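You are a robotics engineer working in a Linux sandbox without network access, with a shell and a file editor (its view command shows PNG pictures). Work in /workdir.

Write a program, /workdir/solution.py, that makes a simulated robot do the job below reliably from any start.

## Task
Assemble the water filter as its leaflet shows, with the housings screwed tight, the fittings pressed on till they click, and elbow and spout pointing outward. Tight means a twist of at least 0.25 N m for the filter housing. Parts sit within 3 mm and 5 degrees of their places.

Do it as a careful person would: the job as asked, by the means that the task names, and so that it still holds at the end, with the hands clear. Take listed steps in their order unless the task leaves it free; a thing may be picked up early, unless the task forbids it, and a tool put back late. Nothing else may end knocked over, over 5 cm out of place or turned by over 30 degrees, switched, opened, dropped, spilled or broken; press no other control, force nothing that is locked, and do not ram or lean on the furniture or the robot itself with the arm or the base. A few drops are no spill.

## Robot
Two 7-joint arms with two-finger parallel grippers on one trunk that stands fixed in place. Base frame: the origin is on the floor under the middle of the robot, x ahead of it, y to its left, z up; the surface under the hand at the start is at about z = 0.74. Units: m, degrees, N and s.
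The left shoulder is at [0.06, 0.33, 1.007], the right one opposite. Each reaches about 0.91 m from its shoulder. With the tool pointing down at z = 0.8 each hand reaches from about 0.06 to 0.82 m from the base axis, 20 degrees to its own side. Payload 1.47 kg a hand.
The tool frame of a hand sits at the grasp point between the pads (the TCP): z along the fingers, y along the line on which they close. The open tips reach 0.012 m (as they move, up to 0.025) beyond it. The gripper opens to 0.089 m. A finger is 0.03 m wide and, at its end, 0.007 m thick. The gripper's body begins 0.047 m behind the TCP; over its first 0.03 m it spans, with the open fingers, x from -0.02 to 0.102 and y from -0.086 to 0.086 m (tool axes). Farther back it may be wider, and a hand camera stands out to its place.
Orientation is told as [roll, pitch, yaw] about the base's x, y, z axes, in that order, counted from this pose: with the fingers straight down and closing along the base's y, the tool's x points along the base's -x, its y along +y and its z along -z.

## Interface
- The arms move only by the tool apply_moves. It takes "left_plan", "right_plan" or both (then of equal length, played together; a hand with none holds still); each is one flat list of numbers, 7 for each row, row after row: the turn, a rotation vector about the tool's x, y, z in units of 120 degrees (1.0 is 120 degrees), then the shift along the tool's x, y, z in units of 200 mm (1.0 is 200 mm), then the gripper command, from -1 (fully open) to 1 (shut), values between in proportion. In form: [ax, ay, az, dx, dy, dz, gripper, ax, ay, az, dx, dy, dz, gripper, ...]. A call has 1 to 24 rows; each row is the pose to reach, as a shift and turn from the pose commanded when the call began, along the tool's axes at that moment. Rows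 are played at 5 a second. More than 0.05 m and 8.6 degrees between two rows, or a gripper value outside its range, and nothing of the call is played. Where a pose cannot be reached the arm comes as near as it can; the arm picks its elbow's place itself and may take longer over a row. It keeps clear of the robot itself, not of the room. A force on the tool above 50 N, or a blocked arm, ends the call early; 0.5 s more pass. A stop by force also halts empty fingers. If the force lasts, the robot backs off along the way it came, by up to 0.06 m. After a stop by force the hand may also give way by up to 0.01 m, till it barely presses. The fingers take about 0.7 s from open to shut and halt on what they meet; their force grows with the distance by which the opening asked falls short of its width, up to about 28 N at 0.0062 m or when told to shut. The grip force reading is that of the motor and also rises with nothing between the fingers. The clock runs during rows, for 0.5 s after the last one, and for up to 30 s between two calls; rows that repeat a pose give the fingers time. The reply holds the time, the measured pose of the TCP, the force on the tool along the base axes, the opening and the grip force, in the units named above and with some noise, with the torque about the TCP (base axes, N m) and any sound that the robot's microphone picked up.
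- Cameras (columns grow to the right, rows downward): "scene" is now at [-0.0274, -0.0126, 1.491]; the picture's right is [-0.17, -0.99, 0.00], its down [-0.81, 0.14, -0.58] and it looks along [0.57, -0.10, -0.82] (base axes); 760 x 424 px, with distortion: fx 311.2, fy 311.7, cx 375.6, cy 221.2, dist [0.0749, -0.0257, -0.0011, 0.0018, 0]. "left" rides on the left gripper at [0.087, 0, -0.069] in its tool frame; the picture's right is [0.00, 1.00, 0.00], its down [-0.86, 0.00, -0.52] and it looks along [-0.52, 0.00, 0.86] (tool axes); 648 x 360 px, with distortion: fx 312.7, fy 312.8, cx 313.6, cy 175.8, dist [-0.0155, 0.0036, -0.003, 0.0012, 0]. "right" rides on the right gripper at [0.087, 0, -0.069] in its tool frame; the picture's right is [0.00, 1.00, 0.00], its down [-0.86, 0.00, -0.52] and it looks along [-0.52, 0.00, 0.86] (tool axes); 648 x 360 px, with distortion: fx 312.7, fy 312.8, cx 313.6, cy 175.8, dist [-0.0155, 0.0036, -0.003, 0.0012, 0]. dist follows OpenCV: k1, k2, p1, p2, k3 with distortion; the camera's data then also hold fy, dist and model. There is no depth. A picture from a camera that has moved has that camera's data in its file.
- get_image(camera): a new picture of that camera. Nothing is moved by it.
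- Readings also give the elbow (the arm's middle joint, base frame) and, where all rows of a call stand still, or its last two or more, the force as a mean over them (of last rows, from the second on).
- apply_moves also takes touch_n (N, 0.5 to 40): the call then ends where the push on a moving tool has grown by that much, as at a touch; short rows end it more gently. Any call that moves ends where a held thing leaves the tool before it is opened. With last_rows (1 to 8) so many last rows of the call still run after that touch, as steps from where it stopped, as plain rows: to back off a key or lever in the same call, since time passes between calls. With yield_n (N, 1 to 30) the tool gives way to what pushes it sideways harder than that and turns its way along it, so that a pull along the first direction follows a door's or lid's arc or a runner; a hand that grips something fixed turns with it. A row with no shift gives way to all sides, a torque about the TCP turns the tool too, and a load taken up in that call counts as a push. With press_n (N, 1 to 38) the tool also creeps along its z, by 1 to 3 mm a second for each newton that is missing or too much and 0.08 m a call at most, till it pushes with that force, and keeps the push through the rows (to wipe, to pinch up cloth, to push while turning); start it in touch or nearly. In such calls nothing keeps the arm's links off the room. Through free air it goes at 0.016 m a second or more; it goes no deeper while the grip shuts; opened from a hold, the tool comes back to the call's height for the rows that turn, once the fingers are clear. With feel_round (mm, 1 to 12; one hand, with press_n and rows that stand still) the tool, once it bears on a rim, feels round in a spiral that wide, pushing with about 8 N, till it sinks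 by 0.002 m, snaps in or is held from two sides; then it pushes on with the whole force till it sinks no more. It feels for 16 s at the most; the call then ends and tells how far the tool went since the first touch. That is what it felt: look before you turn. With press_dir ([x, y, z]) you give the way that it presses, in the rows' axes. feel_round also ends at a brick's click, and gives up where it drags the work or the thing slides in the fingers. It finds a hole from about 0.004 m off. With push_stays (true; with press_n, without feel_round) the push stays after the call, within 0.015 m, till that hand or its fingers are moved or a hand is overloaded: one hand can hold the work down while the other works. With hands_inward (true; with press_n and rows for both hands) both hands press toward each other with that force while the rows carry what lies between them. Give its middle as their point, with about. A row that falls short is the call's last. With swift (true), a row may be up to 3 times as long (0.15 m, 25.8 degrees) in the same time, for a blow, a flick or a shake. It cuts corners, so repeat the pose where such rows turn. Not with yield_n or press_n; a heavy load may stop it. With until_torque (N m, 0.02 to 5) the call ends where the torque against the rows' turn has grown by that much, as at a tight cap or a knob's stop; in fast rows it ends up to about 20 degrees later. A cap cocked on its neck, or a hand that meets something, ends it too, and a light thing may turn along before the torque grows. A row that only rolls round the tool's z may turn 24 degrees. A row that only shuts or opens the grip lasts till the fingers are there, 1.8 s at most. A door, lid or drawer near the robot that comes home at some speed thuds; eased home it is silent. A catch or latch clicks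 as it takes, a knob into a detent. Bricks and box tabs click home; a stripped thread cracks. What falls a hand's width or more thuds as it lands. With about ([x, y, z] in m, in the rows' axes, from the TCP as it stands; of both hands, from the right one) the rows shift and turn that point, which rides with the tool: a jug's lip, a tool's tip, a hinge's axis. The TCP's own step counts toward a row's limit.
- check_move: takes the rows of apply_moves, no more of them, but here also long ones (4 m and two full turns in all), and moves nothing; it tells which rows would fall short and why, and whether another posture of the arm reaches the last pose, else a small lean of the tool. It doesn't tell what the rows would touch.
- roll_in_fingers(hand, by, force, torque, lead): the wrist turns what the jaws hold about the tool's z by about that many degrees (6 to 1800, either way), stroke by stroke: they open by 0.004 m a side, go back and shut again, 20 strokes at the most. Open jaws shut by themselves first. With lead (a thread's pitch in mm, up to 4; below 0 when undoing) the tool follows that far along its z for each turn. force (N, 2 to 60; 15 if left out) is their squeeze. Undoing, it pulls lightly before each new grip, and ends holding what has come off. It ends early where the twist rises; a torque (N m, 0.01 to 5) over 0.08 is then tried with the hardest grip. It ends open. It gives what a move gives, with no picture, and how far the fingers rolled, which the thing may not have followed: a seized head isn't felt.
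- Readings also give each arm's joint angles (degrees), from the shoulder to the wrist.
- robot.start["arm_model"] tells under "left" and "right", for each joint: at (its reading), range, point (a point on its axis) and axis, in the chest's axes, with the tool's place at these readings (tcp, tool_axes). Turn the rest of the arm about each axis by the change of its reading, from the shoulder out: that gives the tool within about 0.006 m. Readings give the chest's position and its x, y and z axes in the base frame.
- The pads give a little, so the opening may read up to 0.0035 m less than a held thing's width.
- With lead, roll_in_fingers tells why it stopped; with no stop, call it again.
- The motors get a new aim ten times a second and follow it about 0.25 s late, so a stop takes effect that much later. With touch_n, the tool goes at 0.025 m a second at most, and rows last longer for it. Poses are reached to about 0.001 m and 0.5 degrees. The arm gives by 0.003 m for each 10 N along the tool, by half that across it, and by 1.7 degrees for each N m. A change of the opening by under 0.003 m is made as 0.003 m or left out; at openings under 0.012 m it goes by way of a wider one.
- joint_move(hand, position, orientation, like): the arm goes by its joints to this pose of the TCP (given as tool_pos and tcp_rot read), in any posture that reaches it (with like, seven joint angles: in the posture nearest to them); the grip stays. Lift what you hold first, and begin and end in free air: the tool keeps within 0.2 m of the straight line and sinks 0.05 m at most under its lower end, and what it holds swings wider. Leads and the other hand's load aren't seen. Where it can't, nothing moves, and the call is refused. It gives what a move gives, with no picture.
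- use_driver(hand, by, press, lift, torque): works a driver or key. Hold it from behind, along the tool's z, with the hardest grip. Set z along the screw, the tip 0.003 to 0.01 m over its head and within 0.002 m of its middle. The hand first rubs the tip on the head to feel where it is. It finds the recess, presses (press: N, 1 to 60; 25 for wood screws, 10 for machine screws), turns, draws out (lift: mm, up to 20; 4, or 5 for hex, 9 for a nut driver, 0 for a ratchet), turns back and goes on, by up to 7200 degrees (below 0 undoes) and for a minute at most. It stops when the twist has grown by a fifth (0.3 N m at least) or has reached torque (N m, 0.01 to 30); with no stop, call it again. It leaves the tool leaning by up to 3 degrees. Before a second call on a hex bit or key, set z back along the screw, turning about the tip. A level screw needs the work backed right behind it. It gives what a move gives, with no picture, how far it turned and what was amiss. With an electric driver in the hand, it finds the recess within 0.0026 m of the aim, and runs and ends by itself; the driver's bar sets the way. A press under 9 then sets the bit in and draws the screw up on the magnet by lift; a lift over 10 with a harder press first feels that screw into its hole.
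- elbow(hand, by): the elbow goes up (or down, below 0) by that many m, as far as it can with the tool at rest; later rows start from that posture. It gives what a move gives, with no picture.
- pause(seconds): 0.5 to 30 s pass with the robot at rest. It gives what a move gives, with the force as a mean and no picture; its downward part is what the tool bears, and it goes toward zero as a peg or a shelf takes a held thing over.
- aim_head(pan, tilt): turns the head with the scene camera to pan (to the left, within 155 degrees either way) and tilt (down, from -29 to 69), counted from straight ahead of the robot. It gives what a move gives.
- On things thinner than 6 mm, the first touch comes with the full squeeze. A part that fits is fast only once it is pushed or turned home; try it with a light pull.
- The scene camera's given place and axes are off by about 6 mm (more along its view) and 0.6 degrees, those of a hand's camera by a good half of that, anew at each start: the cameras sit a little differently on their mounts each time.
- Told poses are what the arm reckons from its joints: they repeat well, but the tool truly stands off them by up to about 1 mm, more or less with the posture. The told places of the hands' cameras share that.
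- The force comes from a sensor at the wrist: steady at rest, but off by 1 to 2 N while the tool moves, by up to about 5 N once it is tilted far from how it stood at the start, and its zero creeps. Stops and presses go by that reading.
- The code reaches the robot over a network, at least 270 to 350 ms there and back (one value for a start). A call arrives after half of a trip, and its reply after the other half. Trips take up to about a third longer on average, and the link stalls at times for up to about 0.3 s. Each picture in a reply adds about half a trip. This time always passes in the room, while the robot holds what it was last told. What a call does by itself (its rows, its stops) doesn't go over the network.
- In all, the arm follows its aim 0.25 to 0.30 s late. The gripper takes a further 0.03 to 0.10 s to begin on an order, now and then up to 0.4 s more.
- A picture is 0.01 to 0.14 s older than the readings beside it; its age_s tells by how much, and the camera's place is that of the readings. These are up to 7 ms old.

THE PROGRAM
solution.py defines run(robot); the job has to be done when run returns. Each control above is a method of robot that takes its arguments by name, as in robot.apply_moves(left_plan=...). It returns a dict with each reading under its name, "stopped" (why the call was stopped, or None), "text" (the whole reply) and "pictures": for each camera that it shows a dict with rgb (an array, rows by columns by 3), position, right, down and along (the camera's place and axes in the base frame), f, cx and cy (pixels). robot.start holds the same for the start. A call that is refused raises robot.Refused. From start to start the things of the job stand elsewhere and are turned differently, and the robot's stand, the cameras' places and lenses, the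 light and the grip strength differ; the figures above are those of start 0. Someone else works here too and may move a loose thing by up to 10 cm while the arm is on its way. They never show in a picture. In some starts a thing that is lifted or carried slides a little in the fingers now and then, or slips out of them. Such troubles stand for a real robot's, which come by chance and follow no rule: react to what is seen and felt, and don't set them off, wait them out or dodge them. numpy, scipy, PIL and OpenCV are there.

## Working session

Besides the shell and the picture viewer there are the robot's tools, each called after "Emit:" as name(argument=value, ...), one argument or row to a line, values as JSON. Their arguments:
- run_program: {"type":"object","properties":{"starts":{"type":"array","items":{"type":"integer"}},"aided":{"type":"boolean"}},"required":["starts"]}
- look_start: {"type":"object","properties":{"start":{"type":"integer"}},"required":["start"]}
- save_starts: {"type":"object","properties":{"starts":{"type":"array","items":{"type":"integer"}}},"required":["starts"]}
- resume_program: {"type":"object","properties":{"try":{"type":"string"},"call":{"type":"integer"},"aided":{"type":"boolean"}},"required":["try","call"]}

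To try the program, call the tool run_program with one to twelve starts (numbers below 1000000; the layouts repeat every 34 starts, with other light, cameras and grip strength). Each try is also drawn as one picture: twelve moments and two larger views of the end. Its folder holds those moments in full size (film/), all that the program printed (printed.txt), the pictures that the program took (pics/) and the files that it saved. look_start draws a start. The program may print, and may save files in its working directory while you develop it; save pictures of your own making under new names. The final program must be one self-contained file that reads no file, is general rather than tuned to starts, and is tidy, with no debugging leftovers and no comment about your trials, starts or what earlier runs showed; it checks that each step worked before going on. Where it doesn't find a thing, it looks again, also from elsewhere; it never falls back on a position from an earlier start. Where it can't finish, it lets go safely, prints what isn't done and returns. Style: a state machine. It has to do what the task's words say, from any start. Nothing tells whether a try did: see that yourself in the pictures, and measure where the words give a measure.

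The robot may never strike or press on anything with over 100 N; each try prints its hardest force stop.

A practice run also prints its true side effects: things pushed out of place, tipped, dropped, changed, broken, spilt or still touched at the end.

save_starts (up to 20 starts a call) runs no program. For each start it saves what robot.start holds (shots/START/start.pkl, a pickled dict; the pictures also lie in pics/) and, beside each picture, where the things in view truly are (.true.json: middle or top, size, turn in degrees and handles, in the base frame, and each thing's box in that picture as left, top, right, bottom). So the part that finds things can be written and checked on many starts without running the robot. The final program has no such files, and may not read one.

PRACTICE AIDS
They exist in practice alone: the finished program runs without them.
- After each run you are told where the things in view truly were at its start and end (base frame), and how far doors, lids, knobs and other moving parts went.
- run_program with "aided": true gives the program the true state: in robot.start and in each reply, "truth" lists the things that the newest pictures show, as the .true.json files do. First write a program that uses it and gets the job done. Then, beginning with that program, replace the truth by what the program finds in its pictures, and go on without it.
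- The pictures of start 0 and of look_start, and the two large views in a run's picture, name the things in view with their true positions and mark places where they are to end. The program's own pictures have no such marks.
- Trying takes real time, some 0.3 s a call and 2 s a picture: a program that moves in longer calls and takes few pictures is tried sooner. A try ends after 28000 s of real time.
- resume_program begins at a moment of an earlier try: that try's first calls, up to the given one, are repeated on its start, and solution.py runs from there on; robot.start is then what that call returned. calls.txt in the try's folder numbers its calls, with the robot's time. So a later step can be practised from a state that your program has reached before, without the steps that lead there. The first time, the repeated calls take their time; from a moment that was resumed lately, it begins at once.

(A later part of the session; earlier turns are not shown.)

```bash
cd /workdir; cat src/40_camera.py src/55_scene.py
```

```text
# --------------------------------------------------------------------------------------------
# Pictures
# --------------------------------------------------------------------------------------------

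# Each colour as log(R/G), log(B/G) and log(G), counted from the table's wood: mean, then spread.
COLOURS = {
    "wood": ((0.0, 0.0, -0.03), (0.04, 0.05, 0.2)),
    "teal": ((-0.395, 0.49, -0.42), (0.035, 0.04, 0.26)),
    "white": ((-0.275, 0.44, 0.33), (0.03, 0.045, 0.24)),
    "black": ((-0.21, 0.47, -1.36), (0.07, 0.08, 0.27)),
    "grey": ((-0.255, 0.44, -0.14), (0.05, 0.06, 0.27)),
    "orange": ((0.29, -0.52, -0.43), (0.09, 0.12, 0.32)),
    "red": ((0.79, 0.36, -1.0), (0.16, 0.08, 0.3)),
    "green": ((-1.02, -0.32, -0.08), (0.15, 0.11, 0.24)),
    "blue": ((-0.59, 0.95, -0.45), (0.17, 0.13, 0.34)),
    "glass on teal": ((-0.47, 0.65, -0.36), (0.06, 0.06, 0.22)),
    "glass on wood": ((-0.33, 0.49, -0.23), (0.09, 0.11, 0.17)),
}


# Edges of a finger that stand out against the table, counted from the middle of its tip's inner edge.
FINGER_EDGES = np.array([[(15.3, 7.2, -17.8), (15.3, 7.2, -5.3)], [(15.3, 6.2, -3.8), (15.3, 3.2, -3.8)],
                         [(11.0, 0.2, -2.8), (-12.0, 0.2, -2.8)], [(-15.0, 0.2, -8.8), (-15.0, 0.2, -25.8)]])


class Camera:
    """A hand camera, with its true pose in the tool frame and the colour in which it sees the table."""

    def __init__(self, picture):
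        self.matrix = np.array([[picture["f"], 0, picture["cx"]],
                                [0, picture.get("fy", picture["f"]), picture["cy"]], [0, 0, 1]])
        self.height, self.width = picture["rgb"].shape[:2]
        self.maps = cv2.initUndistortRectifyMap(self.matrix, np.array(picture.get("dist", np.zeros(5)), float),
                                                None, self.matrix, (self.width, self.height), cv2.CV_32FC1)
        self.mount, self.wood = CAMERA_IN_TOOL, None


class View:
    """One picture, free of distortion, with the place from which it was taken."""

    def __init__(self, camera, picture, opening):
        self.camera, self.opening = camera, opening
        self.rgb = cv2.remap(picture["rgb"], *camera.maps, cv2.INTER_CUBIC, borderMode=cv2.BORDER_REPLICATE)
        axes = np.transpose([picture["right"], picture["down"], picture["along"]])
        self.tool = frame(Rotation.from_matrix(axes).as_matrix(), 1000 * np.array(picture["position"])) @ inverse(CAMERA_IN_TOOL)
        self.fingers, self.nudge = finger_body(self.tool, opening), np.eye(4)
        self.smooth = cv2.GaussianBlur(np.sqrt(self.rgb.astype(np.float32) + 8), (0, 0), 0.6)
        self.likeness, self.likeliest = {}, None

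    def tints(self):
        red, green, blue = np.moveaxis(2 * np.log(self.smooth), -1, 0)
        return np.dstack([red - green, blue - green, green])

    def weigh_colours(self):
        """Works out the log-likelihood of each colour at each pixel.  The exposure differs from
        picture to picture, so it is taken from the wood or the boards in view."""
        tints, gains = self.tints() - self.camera.wood, []
        for name in ("wood", "teal"):
            offsets = tints[::3, ::3].reshape(-1, 3) - COLOURS[name][0]
            gains.append(offsets[(norm(offsets[:, :2]) < 0.08) & (np.abs(offsets[:, 2]) < 0.6)])
        gains = np.vstack([gains[0], gains[1][::4], np.zeros((100, 3))])
        tints -= np.median(gains, 0).astype(np.float32)
        for name, (mean, spread) in COLOURS.items():
            distance = np.sum(((tints - np.float32(mean)) / np.float32(spread)) ** 2, -1)
            self.likeness[name] = (-5.5 * np.log1p(distance / 8) - np.sum(np.log(spread))).astype(np.float16)
        self.likeliest = np.max([np.float32(likeness) for likeness in self.likeness.values()], 0)

    @property
    def pose(self):
        return self.tool @ self.nudge @ self.camera.mount

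    @property
    def eye(self):
        return self.pose[:3, 3]

    def project(self, points):
        pose = self.pose
        seen = (points - pose[:3, 3]) @ (pose[:3, :3] @ self.camera.matrix.T)
        return np.where(seen[..., 2:] > 10, seen[..., :2] / np.maximum(seen[..., 2:], 10), -1e4)

    def shows(self, pixels, border=2):
        return ((pixels > border) & (pixels < np.array([self.camera.width, self.camera.height]) - 1 - border)).all(-1)

    def look_up(self, picture, pixels):
        """A map's values at the nearest pixels; those outside the picture get its border's."""
        column = np.clip(pixels[..., 0] + 0.5, 0, self.camera.width - 1).astype(int)
        return picture[np.clip(pixels[..., 1] + 0.5, 0, self.camera.height - 1).astype(int), column]

    def paint(self, picture, points, value, grow=0):
        """Fills the convex outline of some points."""
        depth = (points - self.eye) @ self.pose[:3, 2]
        if (depth > 20).sum() > 2:
            hull = cv2.convexHull(np.clip(self.project(points[depth > 20]), -9000, 9000).astype(np.float32))
            cv2.fillConvexPoly(picture, np.int32(hull * 16), value, shift=4)
            if grow:
                cv2.polylines(picture, [np.int32(hull * 16)], True, value, 2 * grow, shift=4)

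    def bearings(self, pixels):
        return np.c_[pixels, np.ones(len(pixels))] @ inverse(self.camera.matrix).T


def crossing(eye_a, ray_a, eye_b, ray_b):
    """Where pairs of rays meet, and the angle in radians by which they miss each other."""
    ray_a, ray_b, between = unit(ray_a), unit(ray_b), eye_b - eye_a
    normal = np.cross(ray_a, ray_b)
    size = norm(normal) + 1e-9
    far_a, far_b = (np.sum(np.cross(between, ray) * normal, -1) / size ** 2 for ray in (ray_b, ray_a))
    points = (eye_a + ray_a * far_a[:, None] + eye_b + ray_b * far_b[:, None]) / 2
    return points, np.sum(between * normal, -1) / size / np.hypot(far_a, far_b)


def feature_pairs(views):
    """Features found in two views: the views' numbers and the two bearings."""
    sift, matcher, features, pairs = cv2.SIFT_create(1500, contrastThreshold=0.015), cv2.BFMatcher(), [], []
    for view in views:
        spots, looks = sift.detectAndCompute(cv2.cvtColor(view.rgb, cv2.COLOR_RGB2GRAY), None)
        features.append((view.bearings(np.reshape([spot.pt for spot in spots], (-1, 2)) - 0.25), looks))
    for (i, (ways_a, looks_a)), (j, (ways_b, looks_b)) in itertools.combinations(enumerate(features), 2):
        if min(len(ways_a), len(ways_b)) > 2 and norm(views[i].eye - views[j].eye) > 40:
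            pairs += [(i, j, *ways_a[best.queryIdx], *ways_b[best.trainIdx])
                      for best, second in matcher.knnMatch(looks_a, looks_b, 2) if best.distance < 0.75 * second.distance]
    return np.reshape(pairs, (-1, 8))


def place_mount(camera, views):
    """Finds where a camera really sits on the hand, from where its views show the open fingers."""
    view, brightness = views[0], np.median([view.smooth.sum(2) for view in views], 0)
    edges = np.linspace(*FINGER_EDGES.swapaxes(0, 1), 10, axis=1) + (0, view.opening / 2, tip_depth(view.opening))
    edges, offset = np.concatenate([edges, edges[:, ::-1] * (1, -1, 1)]), np.zeros(3)
    pixels = view.project(moved(view.tool, edges))
    inward = unit(pixels[:, -1] - pixels[:, 0])[:, None, ::-1] * (0.8, -0.8)
    for step, count in ((1.0, 14), (0.25, 5), (0.06, 4)):
        blurred = cv2.GaussianBlur(brightness, (0, 0), 0.3 + step)
        trials = offset + step * grid(*[np.arange(-count, count + 1)] * 3)
        pixels = view.project(moved(view.tool, edges - trials[:, None, None]))
        outside, inside = (ndimage.map_coordinates(blurred, (pixels + side * inward).T[::-1], order=1, mode="nearest")
                           for side in (-1, 1))
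        offset = trials[np.argmax(np.sum(outside - inside, (0, 1)))]
    camera.mount = frame(origin=offset) @ camera.mount


def reconcile(views, cameras=()):
    """Nudges the views, and turns the mounts of some cameras about the finger tips, until the
    rays to each feature meet and the features of the table top lie at its height."""
    tools, mounts = np.array([view.tool for view in views]), np.array([view.camera.mount for view in views])
    owned = np.array([[view.camera is camera for camera in cameras] for view in views], float)

    def corrections(values):
        own, turns = values[:6 * len(views)].reshape(-1, 6), 0.3 * values[6 * len(views):].reshape(-1, 3)
        return frame(origin=1.5 * own[:, :3]) @ spin(0.15 * own[:, 3:]), turns

    def meet(values):
        nudges, turns = corrections(values)
        poses = tools @ nudges @ spin(owned @ turns) @ mounts
        a, b = poses[pairs[:, 0].astype(int)], poses[pairs[:, 1].astype(int)]
        points, miss = crossing(a[:, :3, 3], np.einsum("nij,nj->ni", a[:, :3, :3], pairs[:, 2:5]),
                                b[:, :3, 3], np.einsum("nij,nj->ni", b[:, :3, :3], pairs[:, 5:8]))
        return np.array([miss * views[0].camera.matrix[0, 0], 0.3 * (points[:, 2] - TABLE)])

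    values, pairs = np.zeros(6 * len(views) + 3 * len(cameras)), feature_pairs(views)
    miss, height = meet(values)
    pairs = pairs[(np.abs(miss) < 10) & (height > -8) & (height < 100)]
    for number in range(4):
        misfit = meet(values)
        slope = np.transpose([(meet(values + step) - misfit).ravel() for step in 0.01 * np.eye(len(values))]) / 0.01
        on_table = (np.abs(misfit) < 1).all(0) & (number > 1)
        values += robust_step(slope, -misfit.ravel(), np.r_[np.ones(len(pairs)), on_table], values)
    nudges, turns = corrections(values)
    for view, nudge in zip(views, nudges):
        view.nudge = nudge
    for camera, turned in zip(cameras, turns):
        camera.mount = spin(turned) @ camera.mount


def find_wood(camera, views):
    """Takes the warmest large patch of colour under the camera for the table's wood."""
    floor = grid(np.arange(420, 800, 6), np.arange(-500, 500, 6), [TABLE])
    tints = np.vstack([view.look_up(view.tints(), view.project(floor))[view.shows(view.project(floor))] for view in views])
    warmth = tints[:, 0] - tints[:, 1]
    camera.wood = np.median(tints[np.abs(warmth - np.percentile(warmth, 85)) < 0.15], 0)


# --------------------------------------------------------------------------------------------
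# The model of the table
# --------------------------------------------------------------------------------------------

# What there is, in the order in which it is best looked for, and the edge support that proves it.
STOCK = {"base": (1, 0.37), "leaflet": (1, 0.33), "spout board": (1, 0.33), "ring board": (1, 0.33),
         "ring": (3, 0.6), "plug": (3, 0.56), "resin": (1, 0.6), "sediment": (1, 0.62), "carbon": (1, 0.58),
         "spout": (1, 0.3), "housing": (3, 0.34), "knob": (1, 0.64), "gauge": (1, 0.66), "elbow": (1, 0.6)}


class Scene:
    """Where everything is.  `mounted` holds the parts on the base with their poses on it, and
    `held` the part in a hand.  `hints` are places where missing things may be, and a base that
    is missing stays an obstacle as a `ghost`."""

    def __init__(self, table):
        self.table, self.bodies, self.mounted, self.held = table, [], {}, None
        self.hints, self.ghosts = {}, []

    def all_of(self, kind):
        return [body for body in self.bodies if body.kind == kind]

    def loose(self):
        return [body for body in self.without(*self.mounted) if body.kind not in FURNISHINGS]

    def without(self, *bodies):
        """What stands on the table, but for some bodies."""
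        gone = (self.held, *bodies, *(() if self.all_of("base") else self.mounted))
        return [body for body in self.bodies if body not in gone]

    def obstacles(self):
        return [*self.without(), *self.ghosts]

    def missing(self):
        return [kind for kind, (count, _) in STOCK.items() if len(self.all_of(kind)) < count]

    @property
    def base(self):
        return self.all_of("base")[0]

    def assembly(self, pose, *but):
        """The base at some pose with the parts on it, as one body."""
        return Body("base", pose, SHAPES["base"] + [solid._replace(pose=seat @ solid.pose) for body, seat in self.mounted.items()
                                                    for solid in body.solids if body not in but])

    def move_base(self, pose):
        self.base.pose = shift(*pose[:2, 3], TABLE) @ turn(Z, heading(pose))
        for body, seat in self.mounted.items():
            body.pose = self.base.pose @ seat

    def mount(self, body, seat):
        self.mounted[body], body.pose, body.freedom = seat, self.base.pose @ seat, FLAT

    def unmount(self, body):
        self.mounted.pop(body, None)
        body.freedom = FREE

    def lose(self, body):
        """Takes a thing that is not where it was thought to be out of the model."""
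        if body.kind == "base":
            self.ghosts = [self.assembly(body.pose)]
        self.bodies.remove(body)
        self.mounted.pop(body, None)
        self.hints[body.kind] = [body.centre]

    def evidence(self, views, *unknown):
        return [Evidence(view, self.table, self.without(*unknown)) for view in views]

    def could_rest(self, body):
        """Whether a thing has room where it is sighted, and something to rest on."""
        points = moved(body.pose, body.skin)
        gaps = [other.gap(points) for other in self.without() if other.kind != "leaflet"]
        return all(np.mean(gap < -4) < 0.15 for gap in gaps) and np.min([points[:, 2] - TABLE, *gaps]) < 10

    def sightings(self, kind, views):
        """Sightings of a thing of this kind that is not in the model yet, likeliest first."""
        evidence, known = self.evidence(views), self.without()
        if kind in FURNISHINGS:
            shape = self.assembly(np.eye(4)) if kind == "base" else Body(kind.replace("ring", "spout"), np.eye(4))
            yield search_furnishing(shape, evidence, self.table, known)
            return
        if kind == "spout" and self.all_of("spout board"):
            yield search_holder(self.all_of("spout board")[0], evidence, known)
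        for spots in coloured_places(Body(kind, np.eye(4)), evidence, self.table, 3):
            yield search_place(kind, spots, evidence, known)

    def add(self, body):
        if body.kind in FURNISHINGS:
            on_left = "board" in body.kind and body.centre[1] > np.mean(self.table[:, 1])
            body = Body("ring board" if on_left else body.kind, body.pose)
        if body.kind == "ring" and tilt(body.pose) > 90:
            body.pose = turned_about(body.pose, turn(body.pose[:3, 0], 180), body.centre)
        self.bodies.append(body)
        if body.kind == "base":
            self.ghosts = []
            self.move_base(body.pose)

    def find(self, kind, views):
        """Adds one more thing of a kind, if the views show it.  Otherwise notes the best hints."""
        doubtful = []
        for found in self.sightings(kind, views):
            seen_enough = kind in FURNISHINGS or coverage(found.body, views, self.without()) > 1.5
            if found.support > STOCK[kind][1] and found.match > 0.2 and seen_enough and self.could_rest(found.body):
                self.add(found.body)
                return True
            doubtful.append((found.match * found.support, found.body.centre))
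        self.hints[kind] = [centre for worth, centre in sorted(doubtful, key=lambda one: -one[0]) if worth > 0.08]
        return False

    def take_stock(self, views):
        """Looks for what is missing; each find explains some pixels and so helps the next."""
        tried = {}
        while todo := [kind for kind in self.missing() if tried.get(kind) != len(self.bodies)]:
            kind = min(todo, key=lambda kind: kind in tried and kind not in FURNISHINGS or tried.get(kind, 0) / 100)
            if not self.find(kind, views):
                tried[kind] = len(self.bodies)

    def confirm(self, body, view, freedom):
        """Fits a part to a close view.  False if the view does not show it near its place."""
        found = sighting(body.at(body.pose, freedom), self.evidence([view], body), self.without(body), (9, 4, 2))
        there = found.support > 0.72 * STOCK[body.kind][1] and found.match > -0.15
        if there:
            body.pose = found.body.pose
        return there

    def vanished(self, view):
        """The loose parts whose places a view shows well, but empty."""
        return [body for body in self.loose() if clearness(view, body, self.without(body)) > 1.3 and body.kind != "spout"
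                and colour_match(body, self.evidence([view], body))[0] < -0.3]

    def sight_base(self, view, seat, *but):
        """Fits the base to a close view of a seat.  Returns the base's pose as the view shows it,
        which shares the camera's errors with all else in that view, or None if it is not there."""
        whole = self.assembly(self.base.pose, *but)
        others = [*self.without(self.base, *self.mounted), *but]
        if len(outline_in_view(whole, view, others)[0]) < 40:
            return whole.pose
        before = (whole.pose @ seat)[:3, 3]
        if fit_edges(whole, [view], others, (3, 3, 1, 0.25, 0.25, 1), (9, 4, 2), frame(origin=before)) < 0.36:
            return None
        seen = (whole.pose @ seat)[:3, 3]
        ray = unit(seen - view.eye)
        level = seen + ray * (before[2] - seen[2]) * ray[2] / max(ray[2] ** 2, 0.15)
        self.move_base(frame(origin=level) @ turn(Z, heading(whole.pose)) @ frame(origin=-seat[:3, 3]))
        return whole.pose

    def sight_held(self, view, tool, in_hand):
        """Fits the held part to a view from its hand.  Returns its pose in the hand, or None, and
        whether it has slid from where it was thought to be."""
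        grip = tool @ shift(z=tip_depth(view.opening) - 8)
        loose = 3.0 * np.abs(in_hand[:3, 2]) * (self.held.kind == "elbow") + 2.0 * X * (self.held.kind == "ring")

        def fit(swung, spread, spans):
            trial = self.held.at(grip @ turn(Y, swung) @ inverse(grip) @ tool @ in_hand)
            return fit_edges(trial, [view], [], spread + np.r_[0, 0, 0, loose], spans, grip, 12), inverse(tool) @ trial.pose

        firm = fit(0, (1.5, 0.7, 1.2, 0.7, 1.5, 0.7), (5, 3, 2))
        slid = fit(0, (6, 0.8, 6, 1.5, 8, 1.5), (16, 6, 3))
        if max(firm[0], slid[0]) < 0.5:
            slid = max(slid, *(fit(swung, (6, 0.8, 6, 1.5, 8, 1.5), (16, 6, 3)) for swung in (-60, -40, -20, 20, 40, 60)),
                       key=lambda one: one[0])
        has_slid = slid[0] > firm[0] + 0.06
        support, pose = slid if has_slid else firm
        return pose if support > 0.36 else None, has_slid

    def free_places(self, body, stance):
        """Poses of a part in a stance on level ground all over the work's part of the table, by
        spot and heading, and the room around the part in each."""
        corner = np.array([self.table[0, 0], self.table[:, 1].mean() - 600])
        cells = grid(corner[0] + np.arange(0, 550, 5), corner[1] + np.arange(0, 1200, 5), [TABLE])
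        ground = ground_under(cells, self.obstacles()).reshape(110, 240)
        taken = (ground > TABLE + 10) | (np.abs(cells[:, 1] - self.table[:, 1].mean()) > np.ptp(self.table[:, 1]) / 2 - 20).reshape(110, 240)
        taken[[0, -1]], taken[:, [0, -1]] = True, True

        def cell_of(points):
            return tuple(np.moveaxis(np.clip(np.rint((points[..., :2] - corner) / 5), 0, (109, 239)).astype(int), -1, 0))

        for other in self.without(body):
            points = moved(other.pose, other.skin)
            taken[cell_of(points[points[:, 2] > TABLE + (10 if other.kind in FURNISHINGS else 0)])] = True
        spots = cells.reshape(110, 240, 3)[8:-8:4, 8:-8:4].reshape(-1, 3)
        footprint = moved(stance, body.skin[::len(body.skin) // 40 | 1]) * 1.15
        under = cell_of(spots[:, None, None] + footprint)
        room = np.where(np.ptp(ground[under], axis=-1) < 0.5, 5 * ndimage.distance_transform_edt(~taken)[under].min(-1), 0)
        spots[:, 2] = ground[cell_of(spots)]
        return frame(origin=spots[:, None]) @ stance, room
```

```bash
cd /workdir; cat src/50_sight.py
```

```text
# --------------------------------------------------------------------------------------------
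# Finding things: a search over coloured regions, then a fit to the edges
# --------------------------------------------------------------------------------------------

PAINTS = ["elsewhere", "wood", "teal", "paper", "chrome", "glass", "white", "black", "grey", "orange", "red", "green", "blue"]
REST_TILTS = {"ring": (0,), "plug": (0, 42, 126, 180), "gauge": (0, 66, 90, 180), "knob": (0, 90, 180), "spout": (90,)}
SIDED = ("elbow", "spout", *FURNISHINGS)
FACING = ("leaflet", "ring board", "spout board")
CARTRIDGES = ("sediment", "carbon", "resin")
TWO_ENDED = ("ring", *CARTRIDGES)
TWO_FACED = {"base": 2, "knob": 0, "plug": 0, "housing": 0}  # easily mistaken for themselves, turned about this axis


def nudged(poses, steps, pivots):
    """Poses shifted and turned about pivots by steps of (x, y, z, rotation vector)."""
    return frame(origin=pivots + steps[..., :3]) @ spin(steps[..., 3:]) @ frame(origin=-pivots) @ poses


def find_table(views):
    """The near right and far left corners of the wooden top."""
    xs, ys = np.arange(100, 1400, 5), np.arange(-1100, 1000, 5)
    floor, votes = grid(xs, ys, [TABLE]), 0
    for view in views:
        pixels = view.project(floor)
        wood = np.maximum(view.likeness["wood"], view.likeness["teal"] - 0.05) > np.maximum(view.likeliest - 0.1, 1)
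        seen = view.shows(pixels) & ~view.fingers.hides(view.eye, floor) & (norm(floor - view.eye) < 1000)
        votes = votes + seen * np.where(view.look_up(wood, pixels), 1, -0.7)
    wood = ndimage.binary_opening(votes.reshape(len(xs), len(ys)) > 0.9, iterations=2)
    corners = []
    for places, counts, size in zip((xs, ys), (wood.sum(1), wood.sum(0)), TABLE_SIZE):
        edge = np.convolve(np.minimum(counts, 30) - 8, np.ones(size // 5), "valid")
        corners.append(places[np.argmax(edge)] + np.array([0.0, size]))
    return np.transpose(corners)


def drawing(view, body, grow=0):
    """A body as the view would show it, in numbers of PAINTS."""
    def layer(solid):
        return max(solid.half) < 100, -norm(point_of(body.pose, solid.pose[:3, 3]) - view.eye)

    drawn = np.zeros(view.rgb.shape[:2], np.uint8)
    for solid in sorted(body.solids, key=layer):
        view.paint(drawn, moved(body.pose, hull(solid)), PAINTS.index(solid.colour), grow * (solid.colour != "teal"))
        if body.kind == "ring":
            view.paint(drawn, moved(body.pose @ solid.pose, circle(24) * (solid.bore - 1.5 * grow)), 0)
    return drawn


class Evidence:
    """How strongly the pixels of a view speak for each colour, beyond what known things explain."""

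    def __init__(self, view, table, bodies):
        self.view, self.maps = view, {}
        self.expected = np.zeros(view.rgb.shape[:2], np.uint8)
        view.paint(self.expected, grid(np.linspace(*table[:, 0], 30), np.linspace(*table[:, 1], 30), [TABLE]), 1)
        for body in sorted(bodies, key=lambda body: (body.kind not in FURNISHINGS, -norm(body.centre - view.eye))):
            drawn = drawing(view, body, 2)
            np.copyto(self.expected, drawn, where=drawn > 0)
        self.cover = self.expected > PAINTS.index("teal")
        self.blind = drawing(view, view.fingers, 3) > 0

    def likeness(self, colour):
        known = self.view.likeness
        if colour == "glass":
            return np.max([known["glass on teal"], known["glass on wood"], known["blue"]], 0).astype(np.float32)
        return known["white" if colour == "paper" else colour].astype(np.float32)

    def background(self):
        """The log-likelihood of each pixel if it shows what is expected there."""
        if "background" not in self.maps:
            anything = self.view.likeliest
            loose = {"elsewhere": 0.3, "paper": 1.5, "chrome": 0, "glass": 0}
            layers = [anything - loose[name] if name in loose else self.likeness(name) for name in PAINTS]
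            for name in ("paper", "white"):
                layers[PAINTS.index(name)] = np.maximum(self.likeness("white"), anything - 1.5)
            self.maps["background"] = np.take_along_axis(np.array(layers), self.expected[None], 0)[0]
        return self.maps["background"]

    def of(self, colour):
        """A map from -1 (this colour is not here) to 1 (it is here, and nothing known explains it)."""
        if colour not in self.maps:
            if colour == "chrome":
                odds = np.where((self.expected == 0) | self.cover, 0, np.clip(3 - self.background(), -0.4, 2))
            else:
                odds = self.likeness(colour) - np.maximum(self.background(), self.view.likeliest - 2.5)
            odds = np.clip(odds / 2.5, np.where(self.cover, -0.2, -0.5 if colour == "paper" else -1), 1)
            odds = cv2.GaussianBlur(np.where(self.blind, 0, odds).astype(np.float32), (0, 0), 0.8)
            odds[[0, -1]], odds[:, [0, -1]] = 0, 0
            self.maps[colour] = odds
        return self.maps[colour]


def probes(body, count):
    """Points spread over the outside of a body, by colour."""
    spread = {}
    for solid in (solid for solid in body.solids if solid.half[0] * max(solid.half) > 25):
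        points = skin(solid, body.reach / 14)
        spread.setdefault(solid.colour, []).append(points[body.gap(moved(body.pose, points)) > -0.05])
    spread = {colour: np.vstack(points) for colour, points in spread.items()}
    total = sum(np.sqrt(len(points)) for points in spread.values())
    return {colour: points[np.random.default_rng(0).permutation(len(points))[:int(count * np.sqrt(len(points)) / total)]]
            for colour, points in spread.items()}


def region_score(points, poses, evidence):
    """For each pose, the mean evidence under the probe points, summed over the views."""
    score = np.zeros(len(poses))
    for colour, local in points.items():
        placed = moved(poses, local).astype(np.float32)
        for item in evidence:
            score += item.view.look_up(item.of(colour), item.view.project(placed)).sum(1)
    return score / sum(map(len, points.values()))


def coloured_places(body, evidence, table, count):
    """Clouds of points in space at which the views agree on a body's main colour, best first."""
    step, colour = 5.0, body.solids[0].colour
    corner = np.r_[table[0] - 30, TABLE + 3]
    size = np.int32(np.r_[np.minimum(table[1], (1050, 800)) + 30 - corner[:2], 165] / step)
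    votes, seen = np.zeros((2, *size[::-1]), np.float32)
    for item in evidence:
        lens = item.view.camera.matrix @ inverse(item.view.pose)[:3]
        layers = np.dstack([item.of(colour), np.float32(~item.blind)])
        for level in range(size[2]):
            plane = lens @ np.transpose([(step, 0, 0, 0), (0, step, 0, 0), (*(corner + level * step * Z), 1)])
            warped = cv2.warpPerspective(layers, plane, size[:2], flags=cv2.INTER_LINEAR | cv2.WARP_INVERSE_MAP)
            warped[np.add.outer(plane[2, 1] * np.arange(size[1]), plane[2, 0] * np.arange(size[0])) + plane[2, 2] < 30] = 0
            votes[level] += warped[..., 0]
            seen[level] += warped[..., 1]
    agreement = (votes / (seen + 1.5)).T * (seen.T > 1.5)
    blur = np.sort(body.solids[0].half)[1] / 2.5 / step
    density, places = ndimage.gaussian_filter(np.maximum(agreement, 0) ** 2, blur, mode="constant"), []
    cells = np.argwhere(agreement > 0.1)
    while len(places) < count and len(cells):
        distance = norm(cells - cells[np.argmax(density[tuple(cells.T)])]) * step
        cloud = cells[distance < 0.8 * body.reach]
        cloud = cloud[agreement[tuple(cloud.T)] > 0.6 * agreement[tuple(cloud.T)].max()]
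        places.append(corner + step * cloud)
        cells = cells[distance > max(body.reach * 0.9, 30)]
    return places


def guesses(body, spots, rng, count):
    """Random poses of a body that put its first solid on one of the spots."""
    rotation = turn(Z, rng.uniform(-1, 1, count) * (35 if body.kind in FACING else 180))
    if body.kind in FURNISHINGS:
        return frame(rotation[:, :3, :3], rng.choice(spots, count))
    resting = rng.choice(REST_TILTS.get(body.kind, (0, 90, 90)), count)
    lean = np.where(rng.random(count) < 0.7, resting, np.degrees(np.arccos(rng.uniform(-1, 1, count))))
    roll = np.where(rng.random(count) < 0.6, rng.choice((-90, 90), count), rng.uniform(0, 360, count))
    rotation = (rotation @ turn(Y, lean) @ turn(Z, roll))[:, :3, :3]
    anchors = rng.choice(skin(body.solids[0], body.reach / 10), count)
    return frame(rotation, rng.choice(spots, count) - np.einsum("nij,nj->ni", rotation, anchors))


def distinct(body, poses, scores, count, apart):
    """The best of some poses that differ from each other in place or bearing."""
    marks = moved(poses, body.middle + body.reach * np.array([Z, -Z, X if body.kind in SIDED else 0 * X]))
    chosen, left = [], np.argsort(-scores)
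    while len(left) and len(chosen) < count:
        chosen.append(left[0])
        left = left[norm(marks[left] - marks[left[0]]).max(1) > apart]
    return poses[chosen], scores[chosen]


def climb(body, poses, evidence, rng, points=90, start=0.25, end=0.012, tries=24):
    """Lets each pose wander toward better agreement with the coloured regions."""
    points = probes(body, points)
    scale = (FLAT if body.kind in FURNISHINGS else FREE) * np.repeat([body.reach, 57], 3)
    for size in np.geomspace(start, end, 14):
        steps = rng.normal(size=(len(poses), tries, 6)) * scale * size * (rng.random((len(poses), tries, 6)) < 0.6)
        steps[:, 0] = 0
        trials = nudged(poses[:, None], steps, point_of(poses, body.middle)[:, None])
        lowest = moved(trials, np.vstack(list(points.values())))[..., 2].min(-1) - TABLE
        scores = region_score(points, trials.reshape(-1, 4, 4), evidence).reshape(lowest.shape)
        scores -= 0.1 * np.maximum(-1 - lowest, 0) + 0.005 * np.maximum(lowest - 16, 0)
        if body.kind in FACING:
            scores -= np.abs(heading(trials)) > 35
        poses, scores = trials[np.arange(len(poses)), scores.argmax(1)], scores.max(1)
    return poses, scores


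def outline_in_view(body, view, others):
    """The points of a body's outline that a view shows, their pixels and directions in the picture,
    and the zoom: close up, where a pixel is finer than the shapes are known, several count as one."""
    eye, grain = point_of(inverse(body.pose), view.eye), norm(body.centre - view.eye) / view.camera.matrix[0, 0]
    zoom = max(1, 0.65 / grain)
    pieces = [outline(solid, eye, 4 * grain * zoom) for solid in body.solids]
    local, ways = (np.vstack(part) for part in zip(*pieces))
    points = moved(body.pose, local)
    pixels = view.project(points)
    along = view.project(moved(body.pose, local + ways)) - pixels
    keep = view.shows(pixels, 4) & (norm(along) > 0.1) & (points[:, 2] > TABLE - 1)
    sight = unit(body.centre - view.eye)
    nearby = [other for other in others if norm(np.cross(sight, other.centre - view.eye)) < other.reach + 1.3 * body.reach]
    for other in (body, view.fingers, *nearby):
        keep[keep] = ~other.hides(view.eye, points[keep])
    return local[keep], pixels[keep], unit(along[keep]), zoom


def edge_profiles(body, view, others, span):
    """The visible outline points of a body, their pixels and normals in the picture, and the
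    strength of the edges found along these normals, in steps of half a pixel."""
    local, pixels, along, zoom = outline_in_view(body, view, others)
    if len(local) == 0:
        return None
    normals = along[:, ::-1] * (1, -1)
    line = pixels[:, None] + normals[:, None] * zoom * np.arange(-span - 1, span + 1.1, 0.5)[:, None]
    tones = sum(cv2.remap(view.smooth, (line + aside * along[:, None]).astype(np.float32), None, cv2.INTER_LINEAR,
                          borderMode=cv2.BORDER_REPLICATE) for aside in (-1.2, 0, 1.2)) / 3
    return local, pixels, normals / zoom, norm(tones[:, 3:-1] - tones[:, 1:-3])


def nearest_edges(strength, expected):
    """The offset of the edge next to the expected one in each profile, and the trust it deserves."""
    rows, offsets = np.arange(len(strength)), (np.arange(strength.shape[1]) - strength.shape[1] // 2) / 2
    peaks = (strength[:, 1:-1] >= strength[:, :-2]) & (strength[:, 1:-1] > strength[:, 2:])
    column = np.argmax(peaks * strength[:, 1:-1] * np.exp(-((offsets[1:-1] - expected[:, None]) / 1.6) ** 2), 1) + 1
    before, top, after = (strength[rows, column + i] for i in (-1, 0, 1))
    between = np.clip(0.25 * (after - before) / np.maximum(2 * top - before - after, 1e-6), -0.5, 0.5)
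    return offsets[column] + between, peaks[rows, column - 1] * top ** 2 / (top ** 2 + 0.35 ** 2)


def fit_edges(body, views, others, spread, spans, pivot=None, weight=150):
    """Moves a body, by about `spread` along and about the axes of a pivot frame, until its outline
    lies on the edges in the views.  Returns the share of the outline that found an edge."""
    pivot = frame(origin=body.centre) if pivot is None else pivot
    start, axes, rng = body.pose, pivot[:3, :3], np.random.default_rng(0)
    values, support = np.zeros(6), 0.0

    def pose_at(values):
        return nudged(start, ((values * spread).reshape(values.shape[:-1] + (2, 3)) @ axes.T).reshape(values.shape), pivot[:3, 3])

    for span in spans:
        strengths, slopes = [], []
        for view in views:
            found = edge_profiles(body, view, others, span)
            if found:
                local, pixels, normals, strength = found
                shifted = view.project(moved(pose_at(values + 0.01 * np.eye(6)), local))
                slopes.append(np.sum((shifted - pixels) * normals, -1).T / 0.01)
                strengths.append(strength)
        if sum(map(len, strengths)) < 12:
            return 0.0
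        strength, slope, step = np.vstack(strengths), np.vstack(slopes), np.zeros(6)
        if span > 3:
            some = rng.permutation(len(slope))[:700]
            merit = np.pad(strength / (strength + 0.5), ((0, 0), (1, 1)), constant_values=0.2)
            for size in np.geomspace(1, 0.04, 10):
                trials = step + size * rng.normal(size=(300, 6)) * (np.arange(300) > 0)[:, None]
                columns = np.clip(np.rint(2 * (trials @ slope[some].T + span)) + 1, 0, merit.shape[1] - 1).astype(int)
                step = trials[np.argmax(merit[some, columns].mean(1) - 0.002 * np.sum((values + trials) ** 2, 1))]
        target, trust = nearest_edges(strength, slope @ step)
        step += robust_step(slope, target - slope @ step, trust * min(1, weight / len(slope)), values + step)
        values = values + step
        body.pose, support = pose_at(values), np.mean(trust * (np.abs(slope @ step - target) < 0.9))
    return support


def colour_match(body, evidence):
    """How well the colours inside a body's outline suit it: the mean evidence, and its sum over
    the views with the area counted in squares of the body's reach."""
    total, area = 0.0, 1e-3
    for item in evidence:
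        drawn = drawing(item.view, body)
        scale = (item.view.camera.matrix[0, 0] * body.reach / norm(body.centre - item.view.eye)) ** 2
        for colour in {solid.colour for solid in body.solids}:
            total += item.of(colour)[drawn == PAINTS.index(colour)].sum() / scale
        area += np.count_nonzero(drawn[~item.blind]) / scale
    return total / area, total


def ground_under(points, bodies):
    """The height of the table, the boards or the base under each point."""
    sky = points.mean(0) + 1e6 * Z
    tops = [sky[2] - ray_entry(solid, body.pose, sky, unit(points - sky))
            for body in bodies if body.kind in FURNISHINGS[1:] for solid in body.solids]
    return np.max([np.full(len(points), TABLE), *tops], 0)


def stood_up(body, end, others):
    """The body exactly on end, with its axis up or down, or None if nothing is there to carry it."""
    pose = turned_about(body.pose, swing(body.pose[:3, 2], end * Z), point_of(body.pose, body.solids[0].pose[:3, 3]))
    points = moved(pose, body.skin)
    rises = np.round(ground_under(points, others) - points[:, 2], 1)
    rises, votes = np.unique(rises[(np.abs(rises) < 8) & body.faces(-end)], return_counts=True)
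    return body.at(raised(pose, rises[np.argmax(votes)]), FLAT) if len(rises) else None


Sighting = namedtuple("Sighting", "merit match support body")


def sighting(body, evidence, others, spans=(5, 3, 2)):
    """Fits a body to the edges and tells how well it then agrees with the views."""
    spread = (6, 6, 6, 2, 2, 2) if body.kind in FURNISHINGS else np.repeat([3, np.clip(200 / body.reach, 4, 10)], 3)
    support = fit_edges(body, [item.view for item in evidence], others, body.freedom * spread, spans)
    match, total = colour_match(body, evidence)
    sunk = max(0, TABLE - 1.5 - body.bottom) if body.kind not in FURNISHINGS else 0
    merit = (total / len(evidence) + 0.3) * support ** 1.5 * (1 if body.freedom[2] else 1.15) / (1 + 0.15 * sunk)
    return Sighting(merit, match, support, body)


def best_sighting(shape, poses, evidence, others):
    """The best fit that starts from one of these poses, from the same turned over, or on end."""
    def best(bodies, count=1, spans=(5, 3, 2)):
        return sorted((sighting(body, evidence, others, spans) for body in bodies if body), key=lambda one: -one.merit)[:count]

    kind = shape.kind
    found = best([shape.at(pose) for pose in poses], 3, (10, 5, 3) if kind in FURNISHINGS else (5, 3))
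    first = found[0].body
    again = [one.body for one in found]
    if kind in TWO_FACED:
        again.append(shape.at(turned_about(first.pose, turn(first.pose[:3, TWO_FACED[kind]], 180), first.centre)))
    if kind not in FURNISHINGS:
        again += [stood_up(first, end, others) for end in (1, -1) if end > 0 or kind not in TWO_ENDED]
    return best(again)[0]


def clearness(view, body, others):
    """How well a view shows the place of a body: 1 for a free view from 400 mm."""
    marks = body.centre + 0.5 * body.reach * np.array([X, -X, Y, -Y, Z])
    framed = view.shows(view.project(marks)) & ~view.fingers.hides(view.eye, marks)
    hidden = np.any([other.hides(view.eye, marks) for other in others] or [False], 0)
    return np.mean(framed * np.where(hidden, 0.3, 1)) * (400 / max(norm(body.centre - view.eye), 330)) ** 2


def coverage(body, views, others):
    return sum(clearness(view, body, others) for view in views)


def best_views(evidence, body, others, count=5):
    worth = np.array([clearness(item.view, body, others) for item in evidence])
    return [evidence[number] for number in np.argsort(-worth)[:count] if worth[number] > 0.1]


def search_furnishing(body, evidence, table, known):
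    """The likeliest sighting of one of the large things."""
    rng = np.random.default_rng(0)
    poses = guesses(body, grid(np.arange(table[0, 0], 1050, 10), np.arange(*table[:, 1], 10), [TABLE]), rng, 5000)
    poses, _ = distinct(body, poses, region_score(probes(body, 40), poses, evidence), 40, 0.5 * body.reach)
    poses, _ = distinct(body, *climb(body, poses, evidence, rng), 6, 0.5 * body.reach)
    return best_sighting(body, climb(body, poses, evidence, rng, 900, 0.08, 0.005, 12)[0], evidence, known)


def search_place(kind, spots, evidence, known):
    """The likeliest sighting of a part at a cloud of points that have its colour."""
    rng, body = np.random.default_rng(0), Body(kind, np.eye(4))
    body.pose = frame(origin=spots.mean(0) - body.middle)
    evidence = best_views(evidence, body, known)
    if not evidence:
        return Sighting(0, 0, 0, body)
    poses = guesses(body, spots, rng, 2500)
    poses, _ = distinct(body, poses, region_score(probes(body, 40), poses, evidence), 40, 0.4 * body.reach)
    poses, _ = distinct(body, *climb(body, poses, evidence, rng), 10, 0.3 * body.reach)
    return best_sighting(body, poses, evidence, known)


def search_holder(board, evidence, known):
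    """The likeliest sighting of the spout standing in its holder."""
    body = Body("spout", board.pose @ SPOUT_HOLDER)
    evidence = best_views(evidence, body, [], 6)
    poses = body.pose @ turn(Z, np.arange(0, 360, 3))
    poses, _ = distinct(body, poses, region_score(probes(body, 300), poses, evidence), 5, 15)
    return max((sighting(Body("spout", pose, freedom=np.array([0.5, 0.5, 0.05, 0.3, 0.3, 1])), evidence, known)
                for pose in poses), key=lambda one: one.merit)
```

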